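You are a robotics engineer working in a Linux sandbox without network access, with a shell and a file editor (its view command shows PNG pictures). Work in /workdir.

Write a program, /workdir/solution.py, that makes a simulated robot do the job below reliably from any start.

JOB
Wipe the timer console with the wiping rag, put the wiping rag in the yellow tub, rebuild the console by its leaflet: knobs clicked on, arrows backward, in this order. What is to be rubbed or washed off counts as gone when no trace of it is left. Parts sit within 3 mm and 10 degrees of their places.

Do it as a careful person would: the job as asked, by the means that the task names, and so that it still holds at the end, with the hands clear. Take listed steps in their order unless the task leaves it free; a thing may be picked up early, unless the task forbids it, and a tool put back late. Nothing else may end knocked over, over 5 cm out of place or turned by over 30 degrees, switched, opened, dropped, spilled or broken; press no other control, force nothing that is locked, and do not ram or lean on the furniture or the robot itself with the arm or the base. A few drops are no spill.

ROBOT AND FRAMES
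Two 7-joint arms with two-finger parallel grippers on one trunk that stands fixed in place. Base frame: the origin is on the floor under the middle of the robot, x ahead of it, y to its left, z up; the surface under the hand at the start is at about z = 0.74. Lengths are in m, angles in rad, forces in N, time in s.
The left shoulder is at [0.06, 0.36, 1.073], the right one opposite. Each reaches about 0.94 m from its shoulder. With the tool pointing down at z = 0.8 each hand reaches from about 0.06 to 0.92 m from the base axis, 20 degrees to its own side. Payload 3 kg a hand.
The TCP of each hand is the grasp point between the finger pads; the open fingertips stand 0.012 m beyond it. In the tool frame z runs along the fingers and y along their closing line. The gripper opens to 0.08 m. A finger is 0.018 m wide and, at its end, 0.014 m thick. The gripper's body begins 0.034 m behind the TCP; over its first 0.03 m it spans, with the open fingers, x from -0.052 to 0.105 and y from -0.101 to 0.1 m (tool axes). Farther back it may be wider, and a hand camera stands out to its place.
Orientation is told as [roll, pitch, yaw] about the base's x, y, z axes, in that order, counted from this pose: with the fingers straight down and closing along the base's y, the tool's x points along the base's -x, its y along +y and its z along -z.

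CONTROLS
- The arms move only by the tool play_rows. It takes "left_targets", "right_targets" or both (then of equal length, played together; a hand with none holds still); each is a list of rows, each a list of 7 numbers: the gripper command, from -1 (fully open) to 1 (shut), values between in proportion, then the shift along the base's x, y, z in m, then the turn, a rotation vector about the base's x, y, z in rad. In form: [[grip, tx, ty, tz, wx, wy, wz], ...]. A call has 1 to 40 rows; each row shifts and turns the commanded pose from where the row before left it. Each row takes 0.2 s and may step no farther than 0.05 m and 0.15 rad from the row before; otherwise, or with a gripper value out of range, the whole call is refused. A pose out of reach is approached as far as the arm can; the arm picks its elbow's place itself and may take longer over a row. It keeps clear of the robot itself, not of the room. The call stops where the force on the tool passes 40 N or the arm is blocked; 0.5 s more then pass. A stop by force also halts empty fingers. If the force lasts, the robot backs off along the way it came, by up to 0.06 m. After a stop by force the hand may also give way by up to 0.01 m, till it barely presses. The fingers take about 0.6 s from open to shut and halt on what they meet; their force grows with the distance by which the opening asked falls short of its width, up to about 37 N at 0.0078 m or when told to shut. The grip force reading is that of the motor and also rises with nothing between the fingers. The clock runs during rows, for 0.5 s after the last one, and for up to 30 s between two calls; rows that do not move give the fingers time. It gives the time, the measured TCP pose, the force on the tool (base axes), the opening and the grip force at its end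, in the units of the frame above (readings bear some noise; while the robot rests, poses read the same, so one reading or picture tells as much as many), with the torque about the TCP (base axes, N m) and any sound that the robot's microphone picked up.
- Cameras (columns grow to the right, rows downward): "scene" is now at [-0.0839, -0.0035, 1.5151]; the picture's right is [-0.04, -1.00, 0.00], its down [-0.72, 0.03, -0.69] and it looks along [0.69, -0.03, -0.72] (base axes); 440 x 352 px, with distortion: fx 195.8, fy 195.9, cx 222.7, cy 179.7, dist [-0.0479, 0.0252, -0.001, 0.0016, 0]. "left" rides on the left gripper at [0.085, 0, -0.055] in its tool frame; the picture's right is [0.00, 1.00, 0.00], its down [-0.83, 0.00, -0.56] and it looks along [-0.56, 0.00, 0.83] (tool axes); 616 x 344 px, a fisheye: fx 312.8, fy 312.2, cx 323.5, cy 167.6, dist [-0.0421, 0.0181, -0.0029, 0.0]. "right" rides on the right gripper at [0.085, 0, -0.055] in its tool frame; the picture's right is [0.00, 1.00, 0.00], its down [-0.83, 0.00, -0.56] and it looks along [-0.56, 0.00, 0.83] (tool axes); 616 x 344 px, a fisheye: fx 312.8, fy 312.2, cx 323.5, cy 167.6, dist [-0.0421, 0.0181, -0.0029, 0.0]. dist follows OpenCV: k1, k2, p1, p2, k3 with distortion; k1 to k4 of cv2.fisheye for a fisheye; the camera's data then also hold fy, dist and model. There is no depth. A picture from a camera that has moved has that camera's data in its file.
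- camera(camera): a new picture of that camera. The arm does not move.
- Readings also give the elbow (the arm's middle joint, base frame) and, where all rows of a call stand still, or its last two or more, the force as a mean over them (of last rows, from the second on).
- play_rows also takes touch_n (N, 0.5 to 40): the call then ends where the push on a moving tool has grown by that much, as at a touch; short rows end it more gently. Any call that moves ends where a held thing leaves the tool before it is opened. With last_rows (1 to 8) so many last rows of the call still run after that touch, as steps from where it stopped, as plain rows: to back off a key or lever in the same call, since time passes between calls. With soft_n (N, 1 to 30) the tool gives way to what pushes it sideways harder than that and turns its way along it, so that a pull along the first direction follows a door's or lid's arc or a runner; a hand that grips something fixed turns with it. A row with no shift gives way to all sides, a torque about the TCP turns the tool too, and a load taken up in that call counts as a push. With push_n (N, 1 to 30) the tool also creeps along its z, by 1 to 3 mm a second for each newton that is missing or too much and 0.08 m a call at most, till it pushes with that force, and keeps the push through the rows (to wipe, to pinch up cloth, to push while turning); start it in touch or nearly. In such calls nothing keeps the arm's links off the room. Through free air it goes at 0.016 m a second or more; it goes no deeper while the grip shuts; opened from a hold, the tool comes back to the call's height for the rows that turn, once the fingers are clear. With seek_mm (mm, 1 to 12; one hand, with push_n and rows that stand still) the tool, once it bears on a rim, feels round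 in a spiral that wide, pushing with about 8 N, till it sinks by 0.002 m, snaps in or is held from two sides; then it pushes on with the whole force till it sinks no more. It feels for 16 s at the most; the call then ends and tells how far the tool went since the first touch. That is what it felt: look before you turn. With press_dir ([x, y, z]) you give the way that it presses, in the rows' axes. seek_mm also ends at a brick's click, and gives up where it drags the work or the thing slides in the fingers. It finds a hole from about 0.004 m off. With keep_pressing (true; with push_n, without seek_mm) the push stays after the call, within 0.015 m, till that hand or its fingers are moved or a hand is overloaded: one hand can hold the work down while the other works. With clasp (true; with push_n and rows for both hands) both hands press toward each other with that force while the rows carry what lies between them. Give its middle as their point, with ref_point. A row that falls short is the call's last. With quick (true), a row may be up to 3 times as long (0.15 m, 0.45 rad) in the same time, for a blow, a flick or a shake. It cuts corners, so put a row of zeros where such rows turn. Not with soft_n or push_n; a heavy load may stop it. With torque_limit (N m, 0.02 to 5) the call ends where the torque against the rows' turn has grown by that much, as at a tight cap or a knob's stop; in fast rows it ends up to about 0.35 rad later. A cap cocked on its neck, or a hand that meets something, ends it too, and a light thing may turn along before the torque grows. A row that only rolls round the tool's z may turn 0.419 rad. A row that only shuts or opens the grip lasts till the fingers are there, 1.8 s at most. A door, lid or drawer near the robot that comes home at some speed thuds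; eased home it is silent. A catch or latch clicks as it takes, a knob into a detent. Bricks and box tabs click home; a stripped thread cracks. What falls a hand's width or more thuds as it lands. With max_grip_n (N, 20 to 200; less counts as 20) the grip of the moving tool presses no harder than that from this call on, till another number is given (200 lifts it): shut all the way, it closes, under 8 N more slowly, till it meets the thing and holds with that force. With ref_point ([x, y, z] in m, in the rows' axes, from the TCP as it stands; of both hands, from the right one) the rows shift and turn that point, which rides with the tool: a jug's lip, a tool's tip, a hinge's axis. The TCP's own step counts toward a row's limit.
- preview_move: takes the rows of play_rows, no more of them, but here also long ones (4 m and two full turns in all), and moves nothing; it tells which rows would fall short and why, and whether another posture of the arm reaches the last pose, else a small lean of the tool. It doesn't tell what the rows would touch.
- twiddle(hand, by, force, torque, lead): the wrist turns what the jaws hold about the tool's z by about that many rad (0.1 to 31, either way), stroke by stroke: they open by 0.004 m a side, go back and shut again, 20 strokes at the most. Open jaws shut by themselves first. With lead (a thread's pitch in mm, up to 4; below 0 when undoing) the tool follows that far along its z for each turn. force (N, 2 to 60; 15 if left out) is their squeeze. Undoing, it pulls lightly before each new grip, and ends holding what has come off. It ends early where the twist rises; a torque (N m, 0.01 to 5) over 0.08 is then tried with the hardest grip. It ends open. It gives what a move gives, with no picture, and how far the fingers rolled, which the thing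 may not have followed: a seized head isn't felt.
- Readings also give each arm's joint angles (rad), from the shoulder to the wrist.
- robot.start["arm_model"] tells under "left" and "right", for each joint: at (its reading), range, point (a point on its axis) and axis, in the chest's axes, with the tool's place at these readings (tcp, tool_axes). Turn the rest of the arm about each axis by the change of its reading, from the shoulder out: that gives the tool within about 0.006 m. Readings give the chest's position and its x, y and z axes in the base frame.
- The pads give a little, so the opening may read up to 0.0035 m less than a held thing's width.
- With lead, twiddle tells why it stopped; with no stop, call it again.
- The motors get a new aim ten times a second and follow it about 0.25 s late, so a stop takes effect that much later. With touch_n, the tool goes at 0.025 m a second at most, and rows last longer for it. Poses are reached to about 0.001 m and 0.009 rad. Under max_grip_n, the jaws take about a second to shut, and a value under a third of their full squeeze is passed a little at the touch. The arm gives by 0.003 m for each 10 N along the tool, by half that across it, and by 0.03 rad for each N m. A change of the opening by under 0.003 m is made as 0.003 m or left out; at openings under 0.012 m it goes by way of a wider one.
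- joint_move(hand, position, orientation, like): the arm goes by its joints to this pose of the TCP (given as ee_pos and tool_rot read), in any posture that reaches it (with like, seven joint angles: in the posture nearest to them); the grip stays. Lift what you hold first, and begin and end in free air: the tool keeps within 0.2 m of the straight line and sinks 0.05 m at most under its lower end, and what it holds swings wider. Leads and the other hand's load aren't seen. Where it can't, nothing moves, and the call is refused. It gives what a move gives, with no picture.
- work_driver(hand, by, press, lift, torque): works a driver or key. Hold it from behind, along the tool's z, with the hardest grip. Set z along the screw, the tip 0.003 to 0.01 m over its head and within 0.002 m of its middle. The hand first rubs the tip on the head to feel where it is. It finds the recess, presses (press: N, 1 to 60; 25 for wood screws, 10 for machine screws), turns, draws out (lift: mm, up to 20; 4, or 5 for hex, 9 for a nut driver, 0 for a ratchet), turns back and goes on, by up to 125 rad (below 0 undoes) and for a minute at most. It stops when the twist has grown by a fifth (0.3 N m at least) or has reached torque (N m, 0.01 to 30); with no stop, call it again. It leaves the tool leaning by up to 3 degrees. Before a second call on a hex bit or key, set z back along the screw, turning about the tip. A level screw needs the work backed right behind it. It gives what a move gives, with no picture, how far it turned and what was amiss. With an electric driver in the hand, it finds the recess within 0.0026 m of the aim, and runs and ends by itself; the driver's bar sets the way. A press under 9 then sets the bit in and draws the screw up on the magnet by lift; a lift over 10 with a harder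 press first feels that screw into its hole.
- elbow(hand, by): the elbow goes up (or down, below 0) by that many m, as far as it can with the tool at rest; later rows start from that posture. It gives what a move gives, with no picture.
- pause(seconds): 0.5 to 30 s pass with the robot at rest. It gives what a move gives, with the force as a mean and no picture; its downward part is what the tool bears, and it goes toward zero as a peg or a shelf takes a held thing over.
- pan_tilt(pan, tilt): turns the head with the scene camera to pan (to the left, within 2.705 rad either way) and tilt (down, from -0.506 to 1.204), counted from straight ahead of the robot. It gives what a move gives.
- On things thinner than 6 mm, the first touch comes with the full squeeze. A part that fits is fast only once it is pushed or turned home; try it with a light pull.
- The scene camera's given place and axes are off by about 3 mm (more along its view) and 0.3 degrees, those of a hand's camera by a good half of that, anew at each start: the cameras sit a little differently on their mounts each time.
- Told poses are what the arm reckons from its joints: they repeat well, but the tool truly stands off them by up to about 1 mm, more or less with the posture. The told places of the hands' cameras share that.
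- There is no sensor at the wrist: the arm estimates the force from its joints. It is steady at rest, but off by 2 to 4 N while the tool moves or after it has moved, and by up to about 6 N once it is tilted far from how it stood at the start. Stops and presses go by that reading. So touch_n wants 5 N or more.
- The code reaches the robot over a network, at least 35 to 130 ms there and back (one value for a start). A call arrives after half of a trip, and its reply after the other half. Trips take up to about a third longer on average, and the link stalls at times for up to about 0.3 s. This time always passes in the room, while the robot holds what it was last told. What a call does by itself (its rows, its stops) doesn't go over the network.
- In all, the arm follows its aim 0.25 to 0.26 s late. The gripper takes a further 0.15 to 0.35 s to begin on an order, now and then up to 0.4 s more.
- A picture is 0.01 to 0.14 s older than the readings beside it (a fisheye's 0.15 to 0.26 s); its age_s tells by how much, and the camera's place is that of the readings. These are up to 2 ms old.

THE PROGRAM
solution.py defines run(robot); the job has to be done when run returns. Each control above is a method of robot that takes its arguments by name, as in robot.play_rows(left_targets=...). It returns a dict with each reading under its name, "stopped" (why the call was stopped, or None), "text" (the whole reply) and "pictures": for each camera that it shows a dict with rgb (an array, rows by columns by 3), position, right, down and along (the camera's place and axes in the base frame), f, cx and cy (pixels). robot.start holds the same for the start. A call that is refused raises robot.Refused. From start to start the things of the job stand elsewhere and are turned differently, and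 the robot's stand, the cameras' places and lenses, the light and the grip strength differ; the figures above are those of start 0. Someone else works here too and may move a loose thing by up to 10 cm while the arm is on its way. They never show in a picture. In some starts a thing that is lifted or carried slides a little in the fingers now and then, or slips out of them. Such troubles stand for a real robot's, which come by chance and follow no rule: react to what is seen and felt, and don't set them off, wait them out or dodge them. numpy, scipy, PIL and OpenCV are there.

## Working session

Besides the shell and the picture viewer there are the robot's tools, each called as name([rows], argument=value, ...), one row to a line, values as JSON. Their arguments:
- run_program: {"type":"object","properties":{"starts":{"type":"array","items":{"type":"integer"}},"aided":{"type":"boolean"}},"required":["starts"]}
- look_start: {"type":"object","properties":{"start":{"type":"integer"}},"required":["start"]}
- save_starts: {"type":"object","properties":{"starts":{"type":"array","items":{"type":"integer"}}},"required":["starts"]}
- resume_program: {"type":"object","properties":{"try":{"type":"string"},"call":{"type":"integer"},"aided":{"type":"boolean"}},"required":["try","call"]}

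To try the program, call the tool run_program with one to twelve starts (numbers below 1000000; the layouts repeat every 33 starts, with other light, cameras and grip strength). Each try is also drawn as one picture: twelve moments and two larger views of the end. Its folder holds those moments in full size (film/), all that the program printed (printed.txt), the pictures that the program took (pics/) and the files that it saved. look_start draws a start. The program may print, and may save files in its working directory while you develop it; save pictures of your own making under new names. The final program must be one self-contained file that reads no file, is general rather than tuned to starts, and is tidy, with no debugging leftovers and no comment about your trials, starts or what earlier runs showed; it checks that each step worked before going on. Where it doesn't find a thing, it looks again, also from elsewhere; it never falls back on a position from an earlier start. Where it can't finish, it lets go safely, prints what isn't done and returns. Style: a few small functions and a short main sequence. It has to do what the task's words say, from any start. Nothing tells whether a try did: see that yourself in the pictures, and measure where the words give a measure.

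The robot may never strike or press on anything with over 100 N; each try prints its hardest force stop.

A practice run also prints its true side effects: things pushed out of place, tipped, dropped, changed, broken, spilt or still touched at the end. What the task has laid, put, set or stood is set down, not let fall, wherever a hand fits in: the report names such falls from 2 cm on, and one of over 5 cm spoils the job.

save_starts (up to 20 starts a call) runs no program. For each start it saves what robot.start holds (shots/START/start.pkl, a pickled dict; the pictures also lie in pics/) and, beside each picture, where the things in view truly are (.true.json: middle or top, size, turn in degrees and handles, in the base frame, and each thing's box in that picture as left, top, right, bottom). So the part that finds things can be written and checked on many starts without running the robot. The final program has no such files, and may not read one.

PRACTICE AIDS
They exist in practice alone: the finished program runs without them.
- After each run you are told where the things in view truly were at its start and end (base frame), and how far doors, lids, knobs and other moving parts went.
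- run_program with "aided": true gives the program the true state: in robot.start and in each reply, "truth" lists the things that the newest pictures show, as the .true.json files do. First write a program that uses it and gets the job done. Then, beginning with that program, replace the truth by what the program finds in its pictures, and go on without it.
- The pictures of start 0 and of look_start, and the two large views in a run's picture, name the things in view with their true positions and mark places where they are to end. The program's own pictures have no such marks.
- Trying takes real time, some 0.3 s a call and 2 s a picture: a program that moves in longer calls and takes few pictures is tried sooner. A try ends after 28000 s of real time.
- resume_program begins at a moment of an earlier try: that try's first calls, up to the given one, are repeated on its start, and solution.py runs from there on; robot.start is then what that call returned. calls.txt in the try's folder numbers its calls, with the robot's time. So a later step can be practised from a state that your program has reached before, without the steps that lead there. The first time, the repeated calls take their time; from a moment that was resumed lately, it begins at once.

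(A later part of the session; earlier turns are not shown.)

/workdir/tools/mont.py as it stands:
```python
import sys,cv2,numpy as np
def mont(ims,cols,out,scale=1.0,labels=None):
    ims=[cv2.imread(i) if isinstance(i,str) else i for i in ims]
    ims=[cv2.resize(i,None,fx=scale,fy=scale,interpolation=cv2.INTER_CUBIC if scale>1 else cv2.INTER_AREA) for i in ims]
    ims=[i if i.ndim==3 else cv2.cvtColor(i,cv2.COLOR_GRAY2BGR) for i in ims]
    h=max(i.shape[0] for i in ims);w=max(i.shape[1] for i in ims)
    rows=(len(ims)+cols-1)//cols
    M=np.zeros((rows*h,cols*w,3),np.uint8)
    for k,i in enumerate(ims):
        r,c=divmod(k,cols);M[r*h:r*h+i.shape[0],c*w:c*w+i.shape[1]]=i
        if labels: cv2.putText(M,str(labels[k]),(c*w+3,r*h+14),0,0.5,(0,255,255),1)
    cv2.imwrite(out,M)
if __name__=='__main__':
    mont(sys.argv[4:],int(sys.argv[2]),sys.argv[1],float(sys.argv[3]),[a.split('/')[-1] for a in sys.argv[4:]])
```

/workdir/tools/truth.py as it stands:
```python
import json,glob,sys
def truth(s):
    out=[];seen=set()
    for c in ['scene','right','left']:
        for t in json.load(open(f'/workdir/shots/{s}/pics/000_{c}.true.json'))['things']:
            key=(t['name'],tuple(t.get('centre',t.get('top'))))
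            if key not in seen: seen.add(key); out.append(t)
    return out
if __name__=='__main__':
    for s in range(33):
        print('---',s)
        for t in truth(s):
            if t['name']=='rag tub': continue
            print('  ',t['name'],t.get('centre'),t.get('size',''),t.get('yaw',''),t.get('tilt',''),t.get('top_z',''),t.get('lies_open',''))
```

View /workdir/v/r0.png

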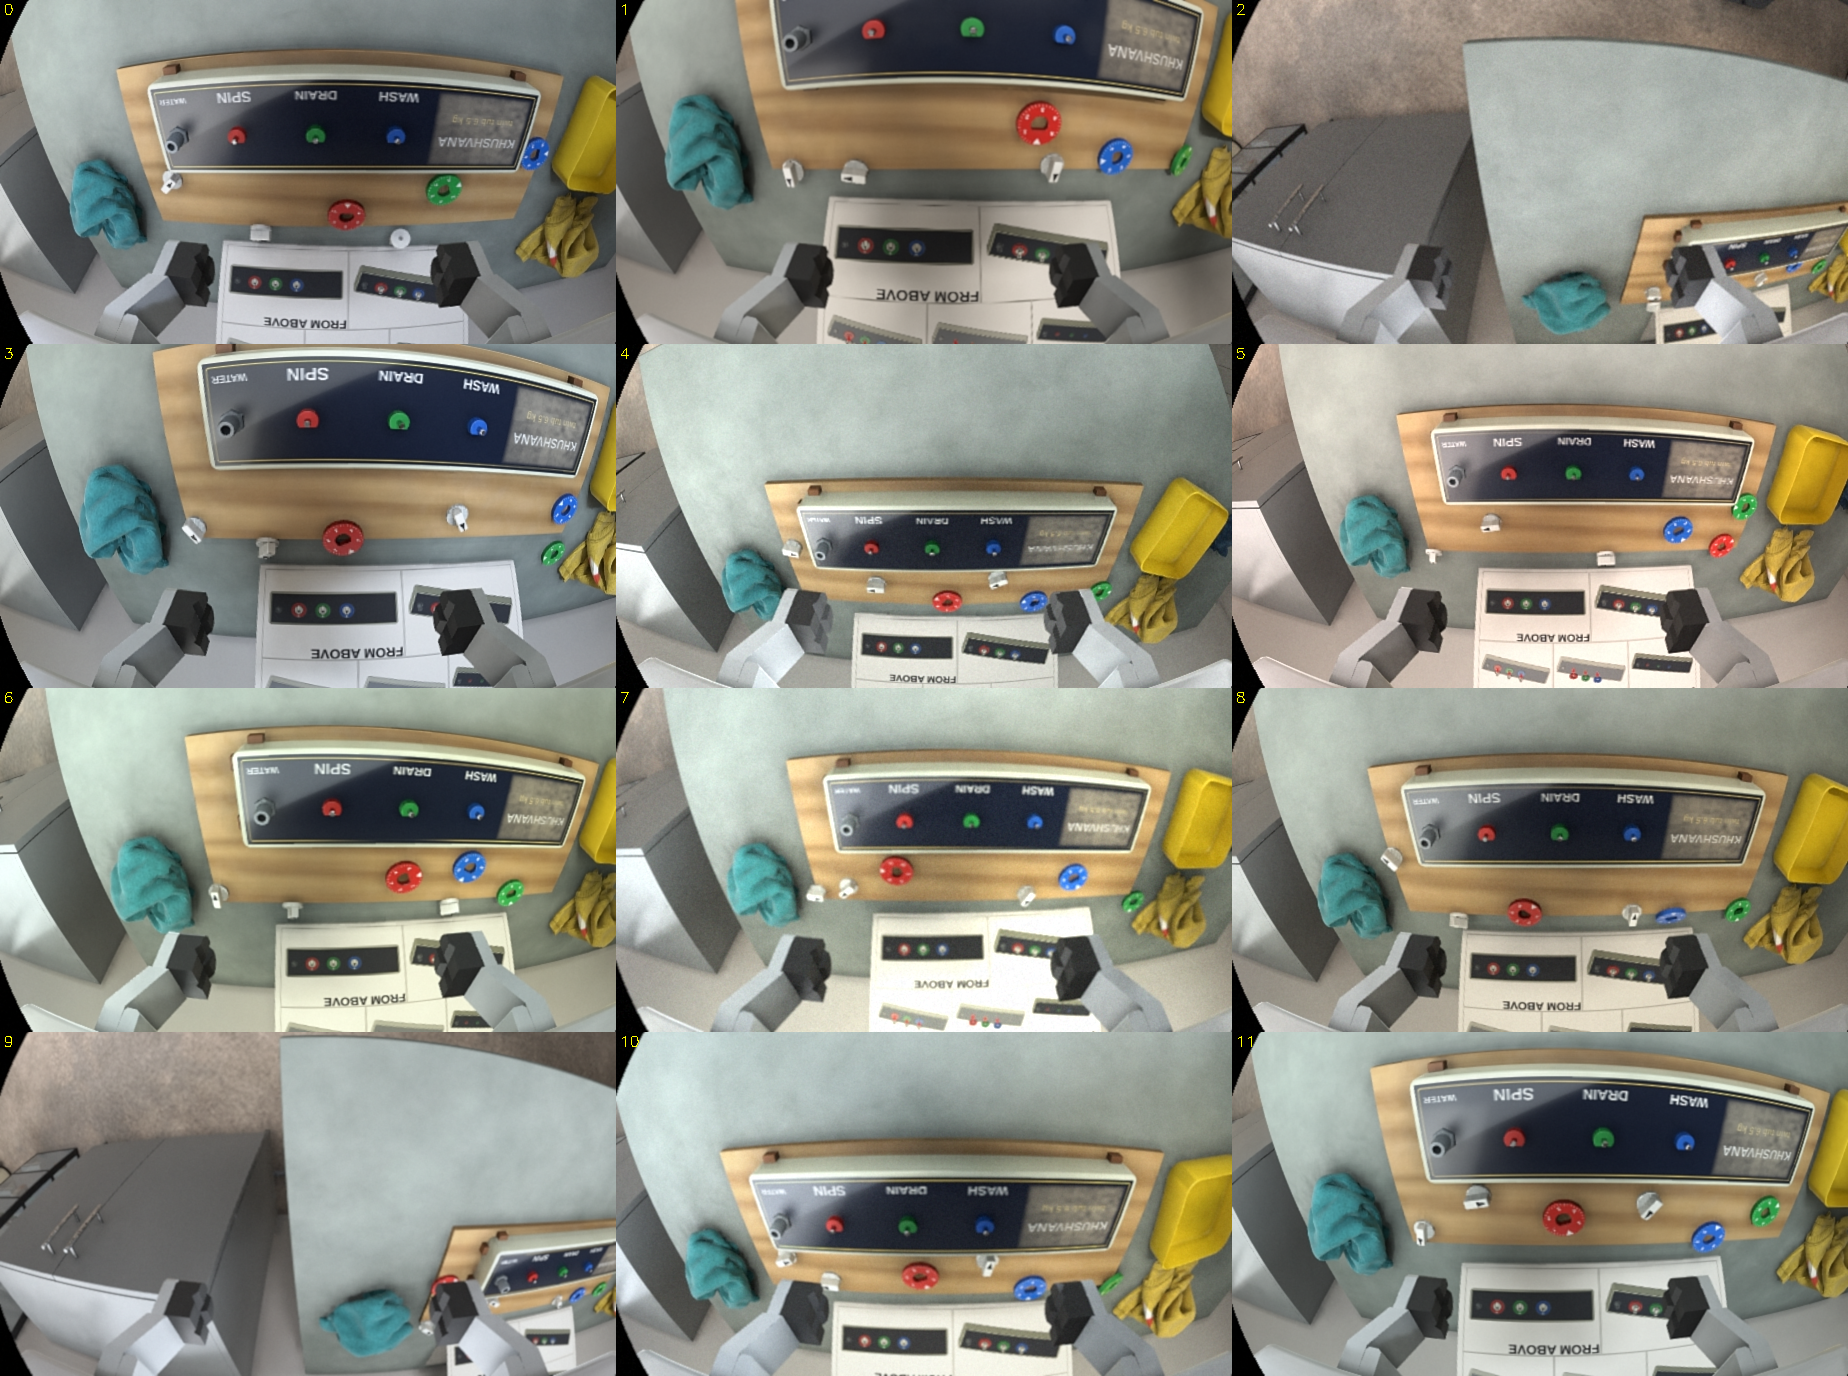

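View /workdir/v/s0.png

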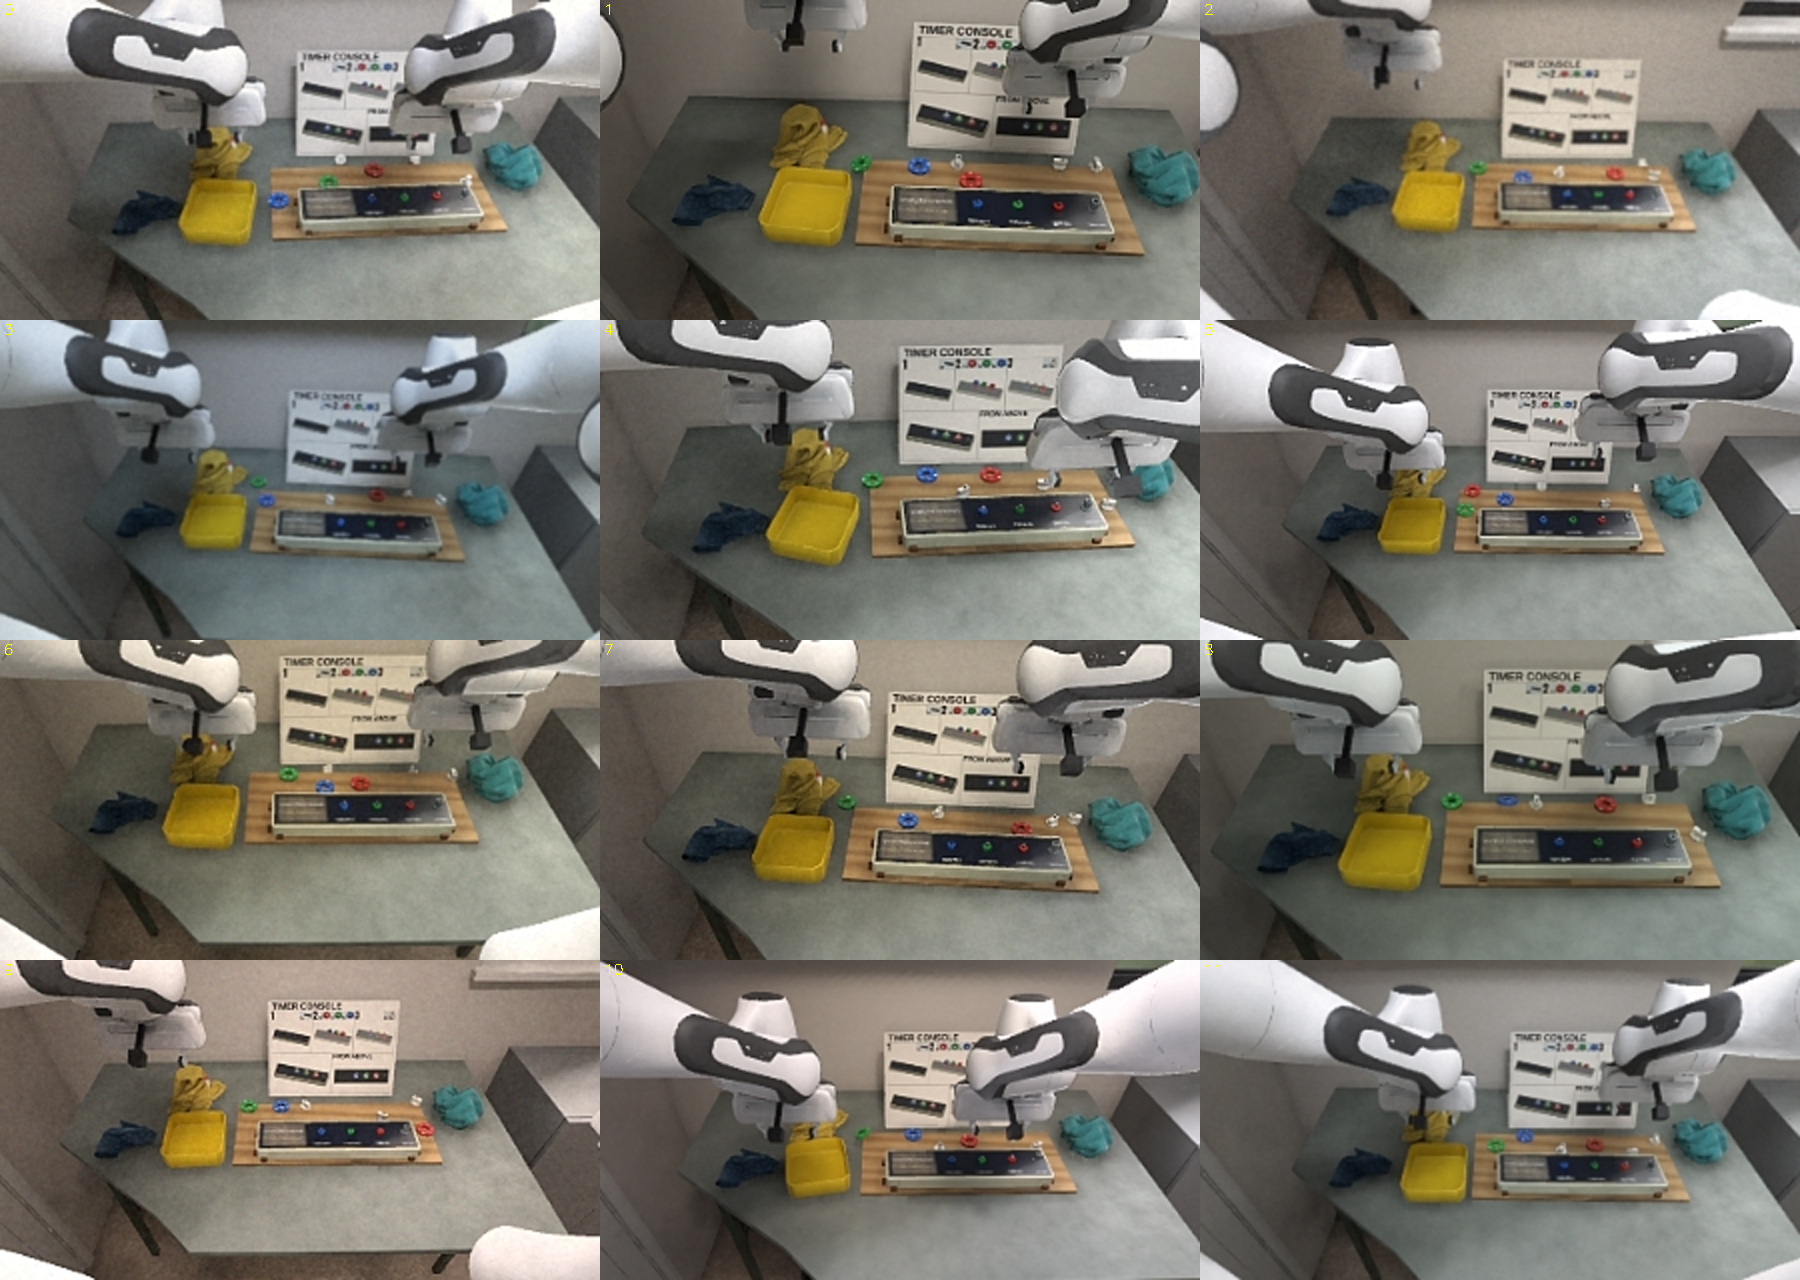

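```bash
cd /workdir; python3 - <<'E'
import sys; sys.path.insert(0,'tools')
from truth import truth
import pickle, numpy as np
for s in range(33):
    T=truth(s)
    c=[t for t in T if t['name']=='timer console'][0]
    c0=np.array(c['centre'])
    d=pickle.load(open(f'shots/{s}/start.pkl','rb'))
    line=f"{s:2d} con {c0[0]:.2f},{c0[1]:.2f} y{c['yaw']:.0f} "
    for t in T:
        if 'dial' in t['name'] or 'knob' in t['name']:
            p=np.array(t['centre'])-c0
            line+=f"| {t['name'][0]} {p[0]:.3f},{p[1]:+.3f},{t['centre'][2]:.3f} t{t['tilt']:3d} "
    print(line)
print()
for s in range(33):
    T=truth(s)
    c=[t for t in T if t['name']=='timer console'][0]
    c0=np.array(c['centre'])
    d=pickle.load(open(f'shots/{s}/start.pkl','rb'))
    line=f"{s:2d} L{d['left_ee_pos']} R{d['right_ee_pos']} {d['chest position']}"
    for t in T:
        if t['name'] in('yellow tub','wiping rag','console leaflet'):
            p=np.array(t['centre'])-c0
            line+=f"| {t['name'][:9]} {p[0]:.3f},{p[1]:+.3f} y{t.get('yaw','')} "
    print(line)
E
```

```text
 0 con 0.59,-0.30 y-90 | b 0.049,+0.281,0.756 t  0 | g 0.111,+0.139,0.756 t  0 | r 0.157,+0.001,0.756 t  0 | t 0.218,+0.091,0.751 t122 | t 0.196,-0.128,0.758 t 33 | t 0.096,-0.250,0.763 t  0 
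 1 con 0.59,-0.20 y-90 | b 0.161,+0.167,0.756 t  0 | g 0.167,+0.309,0.754 t 21 | r 0.117,+0.046,0.756 t  0 | t 0.175,+0.074,0.763 t  0 | t 0.184,-0.173,0.763 t  0 | t 0.183,-0.263,0.763 t  0 
 2 con 0.64,-0.25 y-90 | b 0.115,+0.156,0.756 t  0 | g 0.155,+0.293,0.756 t  0 | r 0.141,-0.126,0.756 t  0 | t 0.138,+0.046,0.763 t  0 | t 0.195,-0.222,0.758 t 38 | t 0.133,-0.240,0.763 t  0 
 3 con 0.64,-0.15 y-90 | b 0.132,+0.272,0.756 t  0 | g 0.238,+0.312,0.744 t  0 | r 0.179,-0.085,0.756 t  0 | t 0.143,+0.068,0.763 t  0 | t 0.197,-0.187,0.758 t 31 | t 0.162,-0.286,0.763 t  0 
 4 con 0.59,-0.30 y-90 | b 0.180,+0.150,0.756 t  0 | g 0.167,+0.292,0.756 t  0 | r 0.171,-0.016,0.756 t  0 | t 0.108,+0.069,0.763 t  0 | t 0.125,-0.140,0.763 t  0 | t 0.046,-0.278,0.763 t  0 
 5 con 0.59,-0.20 y-90 | b 0.133,+0.150,0.756 t  0 | g 0.083,+0.276,0.756 t  0 | r 0.173,+0.256,0.756 t  0 | t 0.196,+0.027,0.758 t 33 | t 0.116,-0.167,0.763 t  0 | t 0.196,-0.291,0.758 t 36 
 6 con 0.59,-0.20 y-90 | b 0.116,+0.083,0.756 t  0 | g 0.173,+0.185,0.756 t  0 | r 0.133,-0.019,0.756 t  0 | t 0.196,+0.070,0.758 t 33 | t 0.195,-0.181,0.758 t 39 | t 0.163,-0.294,0.763 t  0 
 7 con 0.64,-0.15 y-90 | b 0.133,+0.150,0.756 t  0 | g 0.212,+0.326,0.744 t  0 | r 0.116,-0.149,0.756 t  0 | t 0.167,+0.069,0.763 t  0 | t 0.150,-0.235,0.763 t  0 | t 0.165,-0.297,0.763 t  0 
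 8 con 0.59,-0.20 y-90 | b 0.189,+0.151,0.755 t 25 | g 0.184,+0.289,0.756 t  0 | r 0.173,-0.093,0.756 t  0 | t 0.175,+0.079,0.763 t  0 | t 0.197,-0.206,0.758 t 33 | t 0.067,-0.291,0.763 t  0 
 9 con 0.64,-0.15 y-90 | b 0.166,+0.161,0.756 t  0 | g 0.167,+0.267,0.756 t  0 | r 0.053,-0.281,0.756 t  0 | t 0.168,+0.080,0.763 t  0 | t 0.109,-0.156,0.763 t  0 | t 0.184,-0.286,0.763 t  0 
10 con 0.69,-0.25 y-90 | b 0.170,+0.140,0.756 t  0 | g 0.183,+0.302,0.754 t 22 | r 0.135,-0.033,0.756 t  0 | t 0.103,+0.063,0.763 t  0 | t 0.152,-0.175,0.763 t  0 | t 0.103,-0.238,0.763 t  0 
11 con 0.59,-0.25 y-90 | b 0.171,+0.141,0.756 t  0 | g 0.125,+0.233,0.756 t  0 | r 0.133,-0.075,0.756 t  0 | t 0.109,+0.033,0.763 t  0 | t 0.100,-0.181,0.763 t  0 | t 0.157,-0.272,0.763 t  0 
12 con 0.59,-0.30 y-90 | b 0.107,+0.257,0.756 t  0 | g 0.195,+0.269,0.753 t 19 | r 0.131,+0.104,0.756 t  0 | t 0.166,+0.023,0.763 t  0 | t 0.107,-0.163,0.763 t  0 | t 0.045,-0.278,0.763 t  0 
13 con 0.59,-0.30 y-90 | b 0.109,+0.127,0.756 t  0 | g 0.175,+0.260,0.756 t  0 | r 0.171,-0.114,0.756 t  0 | t 0.198,+0.060,0.757 t 30 | t 0.174,-0.217,0.763 t  0 | t 0.179,-0.283,0.763 t  0 
14 con 0.64,-0.25 y-90 | b 0.168,+0.123,0.756 t  0 | g 0.166,+0.228,0.756 t  0 | r 0.105,-0.125,0.756 t  0 | t 0.119,+0.040,0.763 t  0 | t 0.119,-0.192,0.763 t  0 | t 0.195,-0.238,0.758 t 37 
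15 con 0.59,-0.30 y-90 | b 0.188,+0.175,0.756 t 26 | g 0.188,+0.265,0.756 t 25 | r 0.157,-0.056,0.756 t  0 | t 0.174,+0.058,0.763 t  0 | t 0.158,-0.204,0.763 t  0 | t 0.153,-0.271,0.763 t  0 
16 con 0.64,-0.25 y-90 | b 0.140,+0.207,0.756 t  0 | g 0.198,+0.303,0.752 t 18 | r 0.116,-0.081,0.756 t  0 | t 0.175,+0.062,0.763 t  0 | t 0.094,-0.153,0.763 t  0 | t 0.146,-0.222,0.763 t  0 
17 con 0.52,-0.19 y114 | b 0.211,+0.119,0.756 t  0 | g 0.248,+0.279,0.756 t  7 | r 0.235,-0.022,0.756 t  0 | t 0.183,+0.060,0.763 t  0 | t 0.227,-0.107,0.763 t  0 | t 0.266,-0.260,0.758 t 34 
18 con 0.59,-0.30 y-90 | b 0.179,+0.151,0.756 t  0 | g 0.142,+0.283,0.756 t  0 | r 0.157,-0.071,0.756 t  0 | t 0.174,+0.040,0.763 t  0 | t 0.103,-0.146,0.763 t  0 | t 0.168,-0.219,0.763 t  0 
19 con 0.59,-0.10 y-90 | b 0.166,+0.141,0.756 t  0 | g 0.137,+0.266,0.756 t  0 | r 0.157,-0.032,0.756 t  0 | t 0.164,+0.079,0.763 t  0 | t 0.124,-0.164,0.763 t  0 | t 0.206,-0.261,0.751 t  0 
20 con 0.59,-0.20 y-90 | b 0.189,+0.153,0.755 t 24 | g 0.271,+0.267,0.744 t  0 | r 0.102,+0.000,0.756 t  0 | t 0.127,+0.084,0.763 t  0 | t 0.179,-0.122,0.763 t  0 | t 0.137,-0.299,0.763 t  0 
21 con 0.50,-0.08 y124 | b 0.283,+0.140,0.755 t 24 | g 0.285,+0.286,0.753 t 19 | r 0.229,-0.060,0.756 t  0 | t 0.255,+0.026,0.763 t  0 | t 0.243,-0.192,0.763 t  0 | t 0.293,-0.247,0.757 t 27 
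22 con 0.64,-0.20 y-90 | b 0.133,+0.150,0.756 t  0 | g 0.057,+0.271,0.756 t  0 | r 0.125,-0.046,0.756 t  0 | t 0.139,+0.052,0.763 t  0 | t 0.166,-0.138,0.763 t  0 | t 0.169,-0.247,0.763 t  0 
23 con 0.64,-0.20 y-90 | b 0.190,+0.158,0.755 t 24 | g 0.173,+0.241,0.756 t  0 | r 0.147,-0.006,0.756 t  0 | t 0.169,+0.068,0.763 t  0 | t 0.111,-0.145,0.763 t  0 | t 0.054,-0.277,0.763 t  0 
24 con 0.59,-0.20 y-90 | b 0.143,+0.206,0.756 t  0 | g 0.184,+0.302,0.754 t 21 | r 0.272,-0.291,0.744 t  0 | t 0.163,+0.070,0.763 t  0 | t 0.198,-0.143,0.757 t 29 | t 0.100,-0.178,0.763 t  0 
25 con 0.69,-0.30 y-90 | b 0.133,+0.150,0.756 t  0 | g 0.181,+0.284,0.756 t  0 | r 0.175,-0.074,0.756 t  0 | t 0.101,+0.032,0.763 t  0 | t 0.132,-0.181,0.763 t  0 | t 0.114,-0.267,0.763 t  0 
26 con 0.64,-0.20 y-90 | b 0.114,+0.000,0.756 t  0 | g 0.192,+0.135,0.754 t 22 | r 0.103,-0.087,0.756 t  0 | t 0.181,+0.016,0.763 t  0 | t 0.165,-0.150,0.763 t  0 | t 0.215,-0.244,0.751 t  0 
27 con 0.69,-0.20 y-90 | b 0.133,+0.150,0.756 t  0 | g 0.179,+0.265,0.756 t  0 | r 0.132,-0.030,0.756 t  0 | t 0.138,+0.041,0.763 t  0 | t 0.108,-0.149,0.763 t  0 | t 0.142,-0.297,0.763 t  0 
28 con 0.59,-0.15 y-90 | b 0.176,+0.142,0.756 t  0 | g 0.258,+0.311,0.744 t  0 | r 0.276,-0.276,0.744 t  0 | t 0.099,+0.086,0.763 t  0 | t 0.097,-0.096,0.763 t  0 | t 0.139,-0.260,0.763 t  0 
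29 con 0.64,-0.20 y-90 | b 0.192,+0.120,0.754 t 22 | g 0.165,+0.264,0.756 t  0 | r 0.132,-0.046,0.756 t  0 | t 0.211,+0.051,0.756 t 92 | t 0.212,-0.245,0.751 t  0 | t 0.148,-0.310,0.758 t 37 
30 con 0.64,-0.25 y-90 | b 0.112,+0.130,0.756 t  0 | g 0.143,+0.272,0.756 t  0 | r 0.158,-0.086,0.756 t  0 | t 0.162,+0.029,0.763 t  0 | t 0.177,-0.167,0.763 t  0 | t 0.065,-0.284,0.763 t  0 
31 con 0.69,-0.25 y-90 | b 0.142,+0.094,0.756 t  0 | g 0.172,+0.257,0.756 t  0 | r 0.173,-0.115,0.756 t  0 | t 0.203,+0.026,0.751 t  0 | t 0.141,-0.210,0.763 t  0 | t 0.063,-0.295,0.763 t  0 
32 con 0.59,-0.20 y-90 | b 0.173,+0.170,0.756 t  0 | g 0.127,+0.288,0.756 t  0 | r 0.134,-0.101,0.756 t  0 | t 0.096,+0.076,0.763 t  0 | t 0.213,-0.203,0.756 t 92 | t 0.112,-0.219,0.763 t  0 

 0 L[0.5304, 0.1064, 1.0554] R[0.5249, -0.3322, 1.0303] [-0.0001, -0.0001, 1.0729]| wiping ra 0.030,+0.622 y | yellow tu 0.009,+0.433 y-97.0 | console l 0.336,+0.005 y-92.0 
 1 L[0.6714, 0.1771, 1.1114] R[0.6401, -0.2671, 1.014] [0.0, -0.0002, 1.073]| wiping ra 0.030,+0.622 y | console l 0.339,-0.017 y-92.0 | yellow tu 0.011,+0.411 y-94.0 
 2 L[0.6652, 0.2113, 1.1105] R[0.3211, -0.6888, 1.0376] [0.0001, 0.0, 1.0729]| wiping ra 0.030,+0.622 y | yellow tu 0.003,+0.420 y-94.0 
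 3 L[0.5541, 0.2976, 1.07] R[0.6425, -0.2605, 1.0217] [0.0, 0.0, 1.0731]| wiping ra 0.030,+0.622 y | yellow tu 0.019,+0.415 y-89.0 | console l 0.339,+0.004 y-91.0 
 4 L[0.5255, 0.1219, 1.0757] R[0.4013, -0.3303, 1.0671] [-0.0002, -0.0, 1.0728]| wiping ra 0.030,+0.622 y | yellow tu 0.012,+0.429 y-107.0 
 5 L[0.4929, 0.1973, 1.035] R[0.4946, -0.2639, 1.1068] [-0.0002, -0.0, 1.0732]| wiping ra 0.030,+0.622 y | yellow tu 0.008,+0.424 y-92.0 
 6 L[0.5464, 0.153, 1.0281] R[0.5351, -0.3341, 1.0455] [-0.0001, 0.0001, 1.0732]| wiping ra 0.030,+0.622 y | yellow tu 0.001,+0.410 y-94.0 
 7 L[0.5594, 0.1739, 1.1023] R[0.5426, -0.2308, 1.0974] [0.0001, -0.0001, 1.0731]| wiping ra 0.030,+0.622 y | yellow tu 0.002,+0.426 y-91.0 
 8 L[0.5418, 0.2086, 1.0436] R[0.5024, -0.2461, 1.0527] [-0.0, 0.0, 1.0728]| wiping ra 0.030,+0.622 y | yellow tu 0.008,+0.422 y-95.0 
 9 L[0.5418, 0.2561, 1.1044] R[0.3615, -0.652, 1.0388] [0.0, 0.0001, 1.073]| wiping ra 0.030,+0.622 y | yellow tu 0.012,+0.414 y-87.0 
10 L[0.5515, 0.1854, 1.0178] R[0.5642, -0.2571, 1.0097] [0.0001, 0.0001, 1.073]| wiping ra 0.030,+0.622 y | yellow tu 0.015,+0.426 y-79.0 
11 L[0.5323, 0.1357, 1.0092] R[0.5669, -0.3345, 1.0146] [-0.0, -0.0001, 1.0731]| wiping ra 0.030,+0.622 y | yellow tu 0.002,+0.405 y-90.0 | console l 0.325,-0.019 y-89.0 
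12 L[0.6027, 0.1243, 1.0255] R[0.5336, -0.4299, 1.0579] [0.0, 0.0001, 1.073]| wiping ra 0.030,+0.622 y | yellow tu 0.011,+0.415 y-89.0 
13 L[0.4056, 0.0631, 1.0645] R[0.5425, -0.4321, 1.034] [0.0001, -0.0001, 1.0729]| wiping ra 0.030,+0.622 y | yellow tu 0.011,+0.416 y-92.0 | console l 0.330,+0.000 y-90.0 
14 L[0.6694, 0.1413, 1.1087] R[0.5632, -0.3056, 1.1026] [0.0, -0.0001, 1.0729]| wiping ra 0.030,+0.622 y | yellow tu 0.002,+0.406 y-90.0 
15 L[0.5346, 0.1498, 1.113] R[0.5038, -0.3325, 1.0367] [0.0001, -0.0002, 1.0731]| wiping ra 0.030,+0.622 y | yellow tu 0.000,+0.425 y-100.0 
16 L[0.6282, 0.1664, 1.1037] R[0.328, -0.6833, 1.0192] [-0.0001, 0.0002, 1.073]| wiping ra 0.030,+0.622 y | yellow tu -0.016,+0.413 y-89.0 
17 L[0.5575, 0.0998, 1.0557] R[0.2984, -0.7055, 1.0365] [0.0001, 0.0001, 1.0728]| wiping ra 0.100,+0.608 y | yellow tu 0.077,+0.414 y-81.0 
18 L[0.4064, 0.0578, 1.0947] R[0.5732, -0.3963, 1.0917] [-0.0001, 0.0002, 1.073]| wiping ra 0.030,+0.622 y | yellow tu -0.007,+0.430 y-90.0 | console l 0.330,+0.000 y-90.0 
19 L[0.5676, 0.3597, 1.0106] R[0.5484, -0.2126, 1.0934] [-0.0, 0.0002, 1.073]| wiping ra 0.030,+0.622 y | yellow tu 0.018,+0.418 y-89.0 
20 L[0.6495, 0.2216, 1.0473] R[0.599, -0.2431, 1.0878] [0.0001, -0.0001, 1.0731]| wiping ra 0.030,+0.622 y | yellow tu 0.015,+0.424 y-94.0 | console l 0.337,-0.006 y-88.0 
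21 L[0.626, 0.15, 1.0898] R[0.6071, -0.3064, 1.0315] [-0.0001, 0.0001, 1.0729]| wiping ra 0.123,+0.605 y | yellow tu 0.092,+0.408 y-74.0 | console l 0.437,-0.037 y-91.0 
22 L[0.6625, 0.1718, 1.0398] R[0.3503, -0.6634, 1.0244] [-0.0, 0.0001, 1.073]| wiping ra 0.030,+0.622 y | yellow tu 0.017,+0.404 y-90.0 
23 L[0.4972, 0.1899, 1.0059] R[0.5982, -0.354, 1.025] [-0.0, 0.0, 1.0729]| wiping ra 0.030,+0.622 y | yellow tu -0.002,+0.415 y-93.0 
24 L[0.5993, 0.2176, 1.0152] R[0.4561, -0.2969, 1.0666] [0.0001, -0.0001, 1.0728]| wiping ra 0.030,+0.622 y | yellow tu 0.008,+0.420 y-94.0 
25 L[0.6492, 0.1742, 1.0997] R[0.5009, -0.3598, 1.0885] [-0.0002, -0.0001, 1.0731]| wiping ra 0.030,+0.622 y | yellow tu -0.010,+0.426 y-77.0 
26 L[0.6156, 0.2523, 1.0487] R[0.4881, -0.2633, 1.0358] [-0.0001, -0.0, 1.073]| wiping ra 0.030,+0.622 y | yellow tu 0.010,+0.429 y-102.0 
27 L[0.5677, 0.2585, 1.0587] R[0.6128, -0.3282, 1.1021] [-0.0, 0.0001, 1.073]| wiping ra 0.030,+0.622 y | yellow tu -0.005,+0.416 y-90.0 
28 L[0.6263, 0.2745, 1.0861] R[0.5437, -0.2979, 1.0197] [0.0001, 0.0001, 1.073]| wiping ra 0.030,+0.622 y | yellow tu -0.015,+0.409 y-84.0 
29 L[0.4992, 0.2076, 1.0037] R[0.586, -0.3385, 1.0089] [0.0001, -0.0002, 1.073]| wiping ra 0.030,+0.622 y | yellow tu -0.016,+0.410 y-95.0 | console l 0.330,+0.000 y-90.0 
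30 L[0.5403, 0.139, 1.0149] R[0.3246, -0.6861, 1.0378] [0.0, -0.0001, 1.0731]| wiping ra 0.030,+0.622 y | yellow tu 0.018,+0.424 y-83.0 
31 L[0.6325, 0.1496, 1.0123] R[0.4335, -0.3081, 1.0647] [0.0, -0.0, 1.073]| wiping ra 0.030,+0.622 y | yellow tu -0.004,+0.415 y-83.0 
32 L[0.5396, 0.1586, 1.0075] R[0.5246, -0.2774, 1.0359] [0.0, -0.0001, 1.0729]| wiping ra 0.030,+0.622 y | yellow tu -0.015,+0.434 y-97.0 | console l 0.324,+0.000 y-89.0 
```

```bash
cd /workdir; python3 - <<'E'
import sys; sys.path.insert(0,'tools')
from mont import *
from truth import truth
mont([f'shots/{s}/pics/000_{c}.png' for s in (17,21) for c in ('right','left','scene')],3,'v/r0.png',1)
for s in (17,21):
    for t in truth(s): print(s,{k:v for k,v in t.items() if k not in('box','corners','own_corners')})
mont([f'shots/{s}/pics/000_right.png' for s in range(12,33)],3,'v/r1.png',1,list(range(12,33)))
E
```

```text
17 {'name': 'wiping rag', 'centre': [0.62, 0.422, 0.756], 'top_z': 0.806, 'lies_open': 0.23}
17 {'name': 'timer console', 'centre': [0.52, -0.186, 0.785], 'size': [0.46, 0.12, 0.066], 'yaw': 114.0, 'tilt': 0, 'foot_top_z': [0.752, 0.818]}
17 {'name': 'rag tub', 'top': [0.597, 0.228, 0.744], 'size': [0.164, 0.174], 'yaw': -81.0}
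17 {'name': 'blue dial', 'centre': [0.731, -0.067, 0.756], 'size': [0.054, 0.054, 0.009], 'yaw': 2.0, 'tilt': 0, 'foot_top_z': [0.752, 0.761]}
17 {'name': 'green dial', 'centre': [0.768, 0.093, 0.756], 'size': [0.054, 0.054, 0.009], 'yaw': 131.0, 'tilt': 7, 'foot_top_z': [0.748, 0.764]}
17 {'name': 'red dial', 'centre': [0.755, -0.208, 0.756], 'size': [0.054, 0.054, 0.009], 'yaw': -21.0, 'tilt': 0, 'foot_top_z': [0.752, 0.761]}
17 {'name': 'timer knob', 'centre': [0.703, -0.126, 0.763], 'size': [0.032, 0.032, 0.022], 'yaw': 175.0, 'tilt': 0, 'foot_top_z': [0.752, 0.774]}
17 {'name': 'timer knob', 'centre': [0.747, -0.293, 0.763], 'size': [0.032, 0.032, 0.022], 'yaw': -8.0, 'tilt': 0, 'foot_top_z': [0.752, 0.774]}
17 {'name': 'timer knob', 'centre': [0.786, -0.446, 0.758], 'size': [0.032, 0.032, 0.022], 'yaw': -28.0, 'tilt': 34, 'foot_top_z': [0.737, 0.779]}
17 {'name': 'yellow tub', 'centre': [0.597, 0.228, 0.767], 'size': [0.17, 0.18, 0.055], 'yaw': -81.0, 'tilt': 0, 'foot_top_z': [0.74, 0.795]}
17 {'name': 'yellow t-shirt', 'centre': [0.826, 0.256, 0.775], 'top_z': 0.852, 'lies_open': 0.22, 'neck': [0.74, 0.206, 0.749]}
17 {'name': 'console parts board', 'centre': [0.645, -0.2, 0.753], 'size': [0.6, 0.26, 0.026], 'yaw': -90.0, 'tilt': 0, 'foot_top_z': [0.74, 0.766]}
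21 {'name': 'wiping rag', 'centre': [0.62, 0.522, 0.756], 'top_z': 0.806, 'lies_open': 0.23}
21 {'name': 'timer console', 'centre': [0.497, -0.083, 0.784], 'size': [0.46, 0.12, 0.066], 'yaw': 124.0, 'tilt': 4, 'foot_top_z': [0.74, 0.828]}
21 {'name': 'rag tub', 'top': [0.589, 0.325, 0.744], 'size': [0.164, 0.174], 'yaw': -74.0}
21 {'name': 'blue dial', 'centre': [0.78, 0.057, 0.755], 'size': [0.054, 0.054, 0.009], 'yaw': 11.0, 'tilt': 24, 'foot_top_z': [0.738, 0.771]}
21 {'name': 'green dial', 'centre': [0.782, 0.203, 0.753], 'size': [0.054, 0.054, 0.009], 'yaw': -144.0, 'tilt': 19, 'foot_top_z': [0.74, 0.766]}
21 {'name': 'red dial', 'centre': [0.726, -0.143, 0.756], 'size': [0.054, 0.054, 0.009], 'yaw': -173.0, 'tilt': 0, 'foot_top_z': [0.752, 0.761]}
21 {'name': 'timer knob', 'centre': [0.752, -0.057, 0.763], 'size': [0.032, 0.032, 0.022], 'yaw': 54.0, 'tilt': 0, 'foot_top_z': [0.752, 0.774]}
21 {'name': 'timer knob', 'centre': [0.74, -0.275, 0.763], 'size': [0.032, 0.032, 0.022], 'yaw': -10.0, 'tilt': 0, 'foot_top_z': [0.752, 0.774]}
21 {'name': 'timer knob', 'centre': [0.79, -0.33, 0.757], 'size': [0.032, 0.032, 0.022], 'yaw': -48.0, 'tilt': 27, 'foot_top_z': [0.737, 0.777]}
21 {'name': 'console parts board', 'centre': [0.645, -0.1, 0.753], 'size': [0.6, 0.26, 0.026], 'yaw': -90.0, 'tilt': 0, 'foot_top_z': [0.74, 0.766]}
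21 {'name': 'teal t-shirt', 'centre': [0.739, -0.508, 0.769], 'top_z': 0.837, 'lies_open': 0.21, 'neck': [0.744, -0.562, 0.767]}
21 {'name': 'yellow tub', 'centre': [0.589, 0.325, 0.767], 'size': [0.17, 0.18, 0.055], 'yaw': -74.0, 'tilt': 0, 'foot_top_z': [0.74, 0.795]}
21 {'name': 'console leaflet', 'centre': [0.934, -0.12, 0.873], 'size': [0.42, 0.193, 0.265], 'yaw': -91.0, 'tilt': 0, 'foot_top_z': [0.74, 1.005]}
21 {'name': 'yellow t-shirt', 'centre': [0.826, 0.356, 0.775], 'top_z': 0.852, 'lies_open': 0.22, 'neck': [0.74, 0.306, 0.749]}
```

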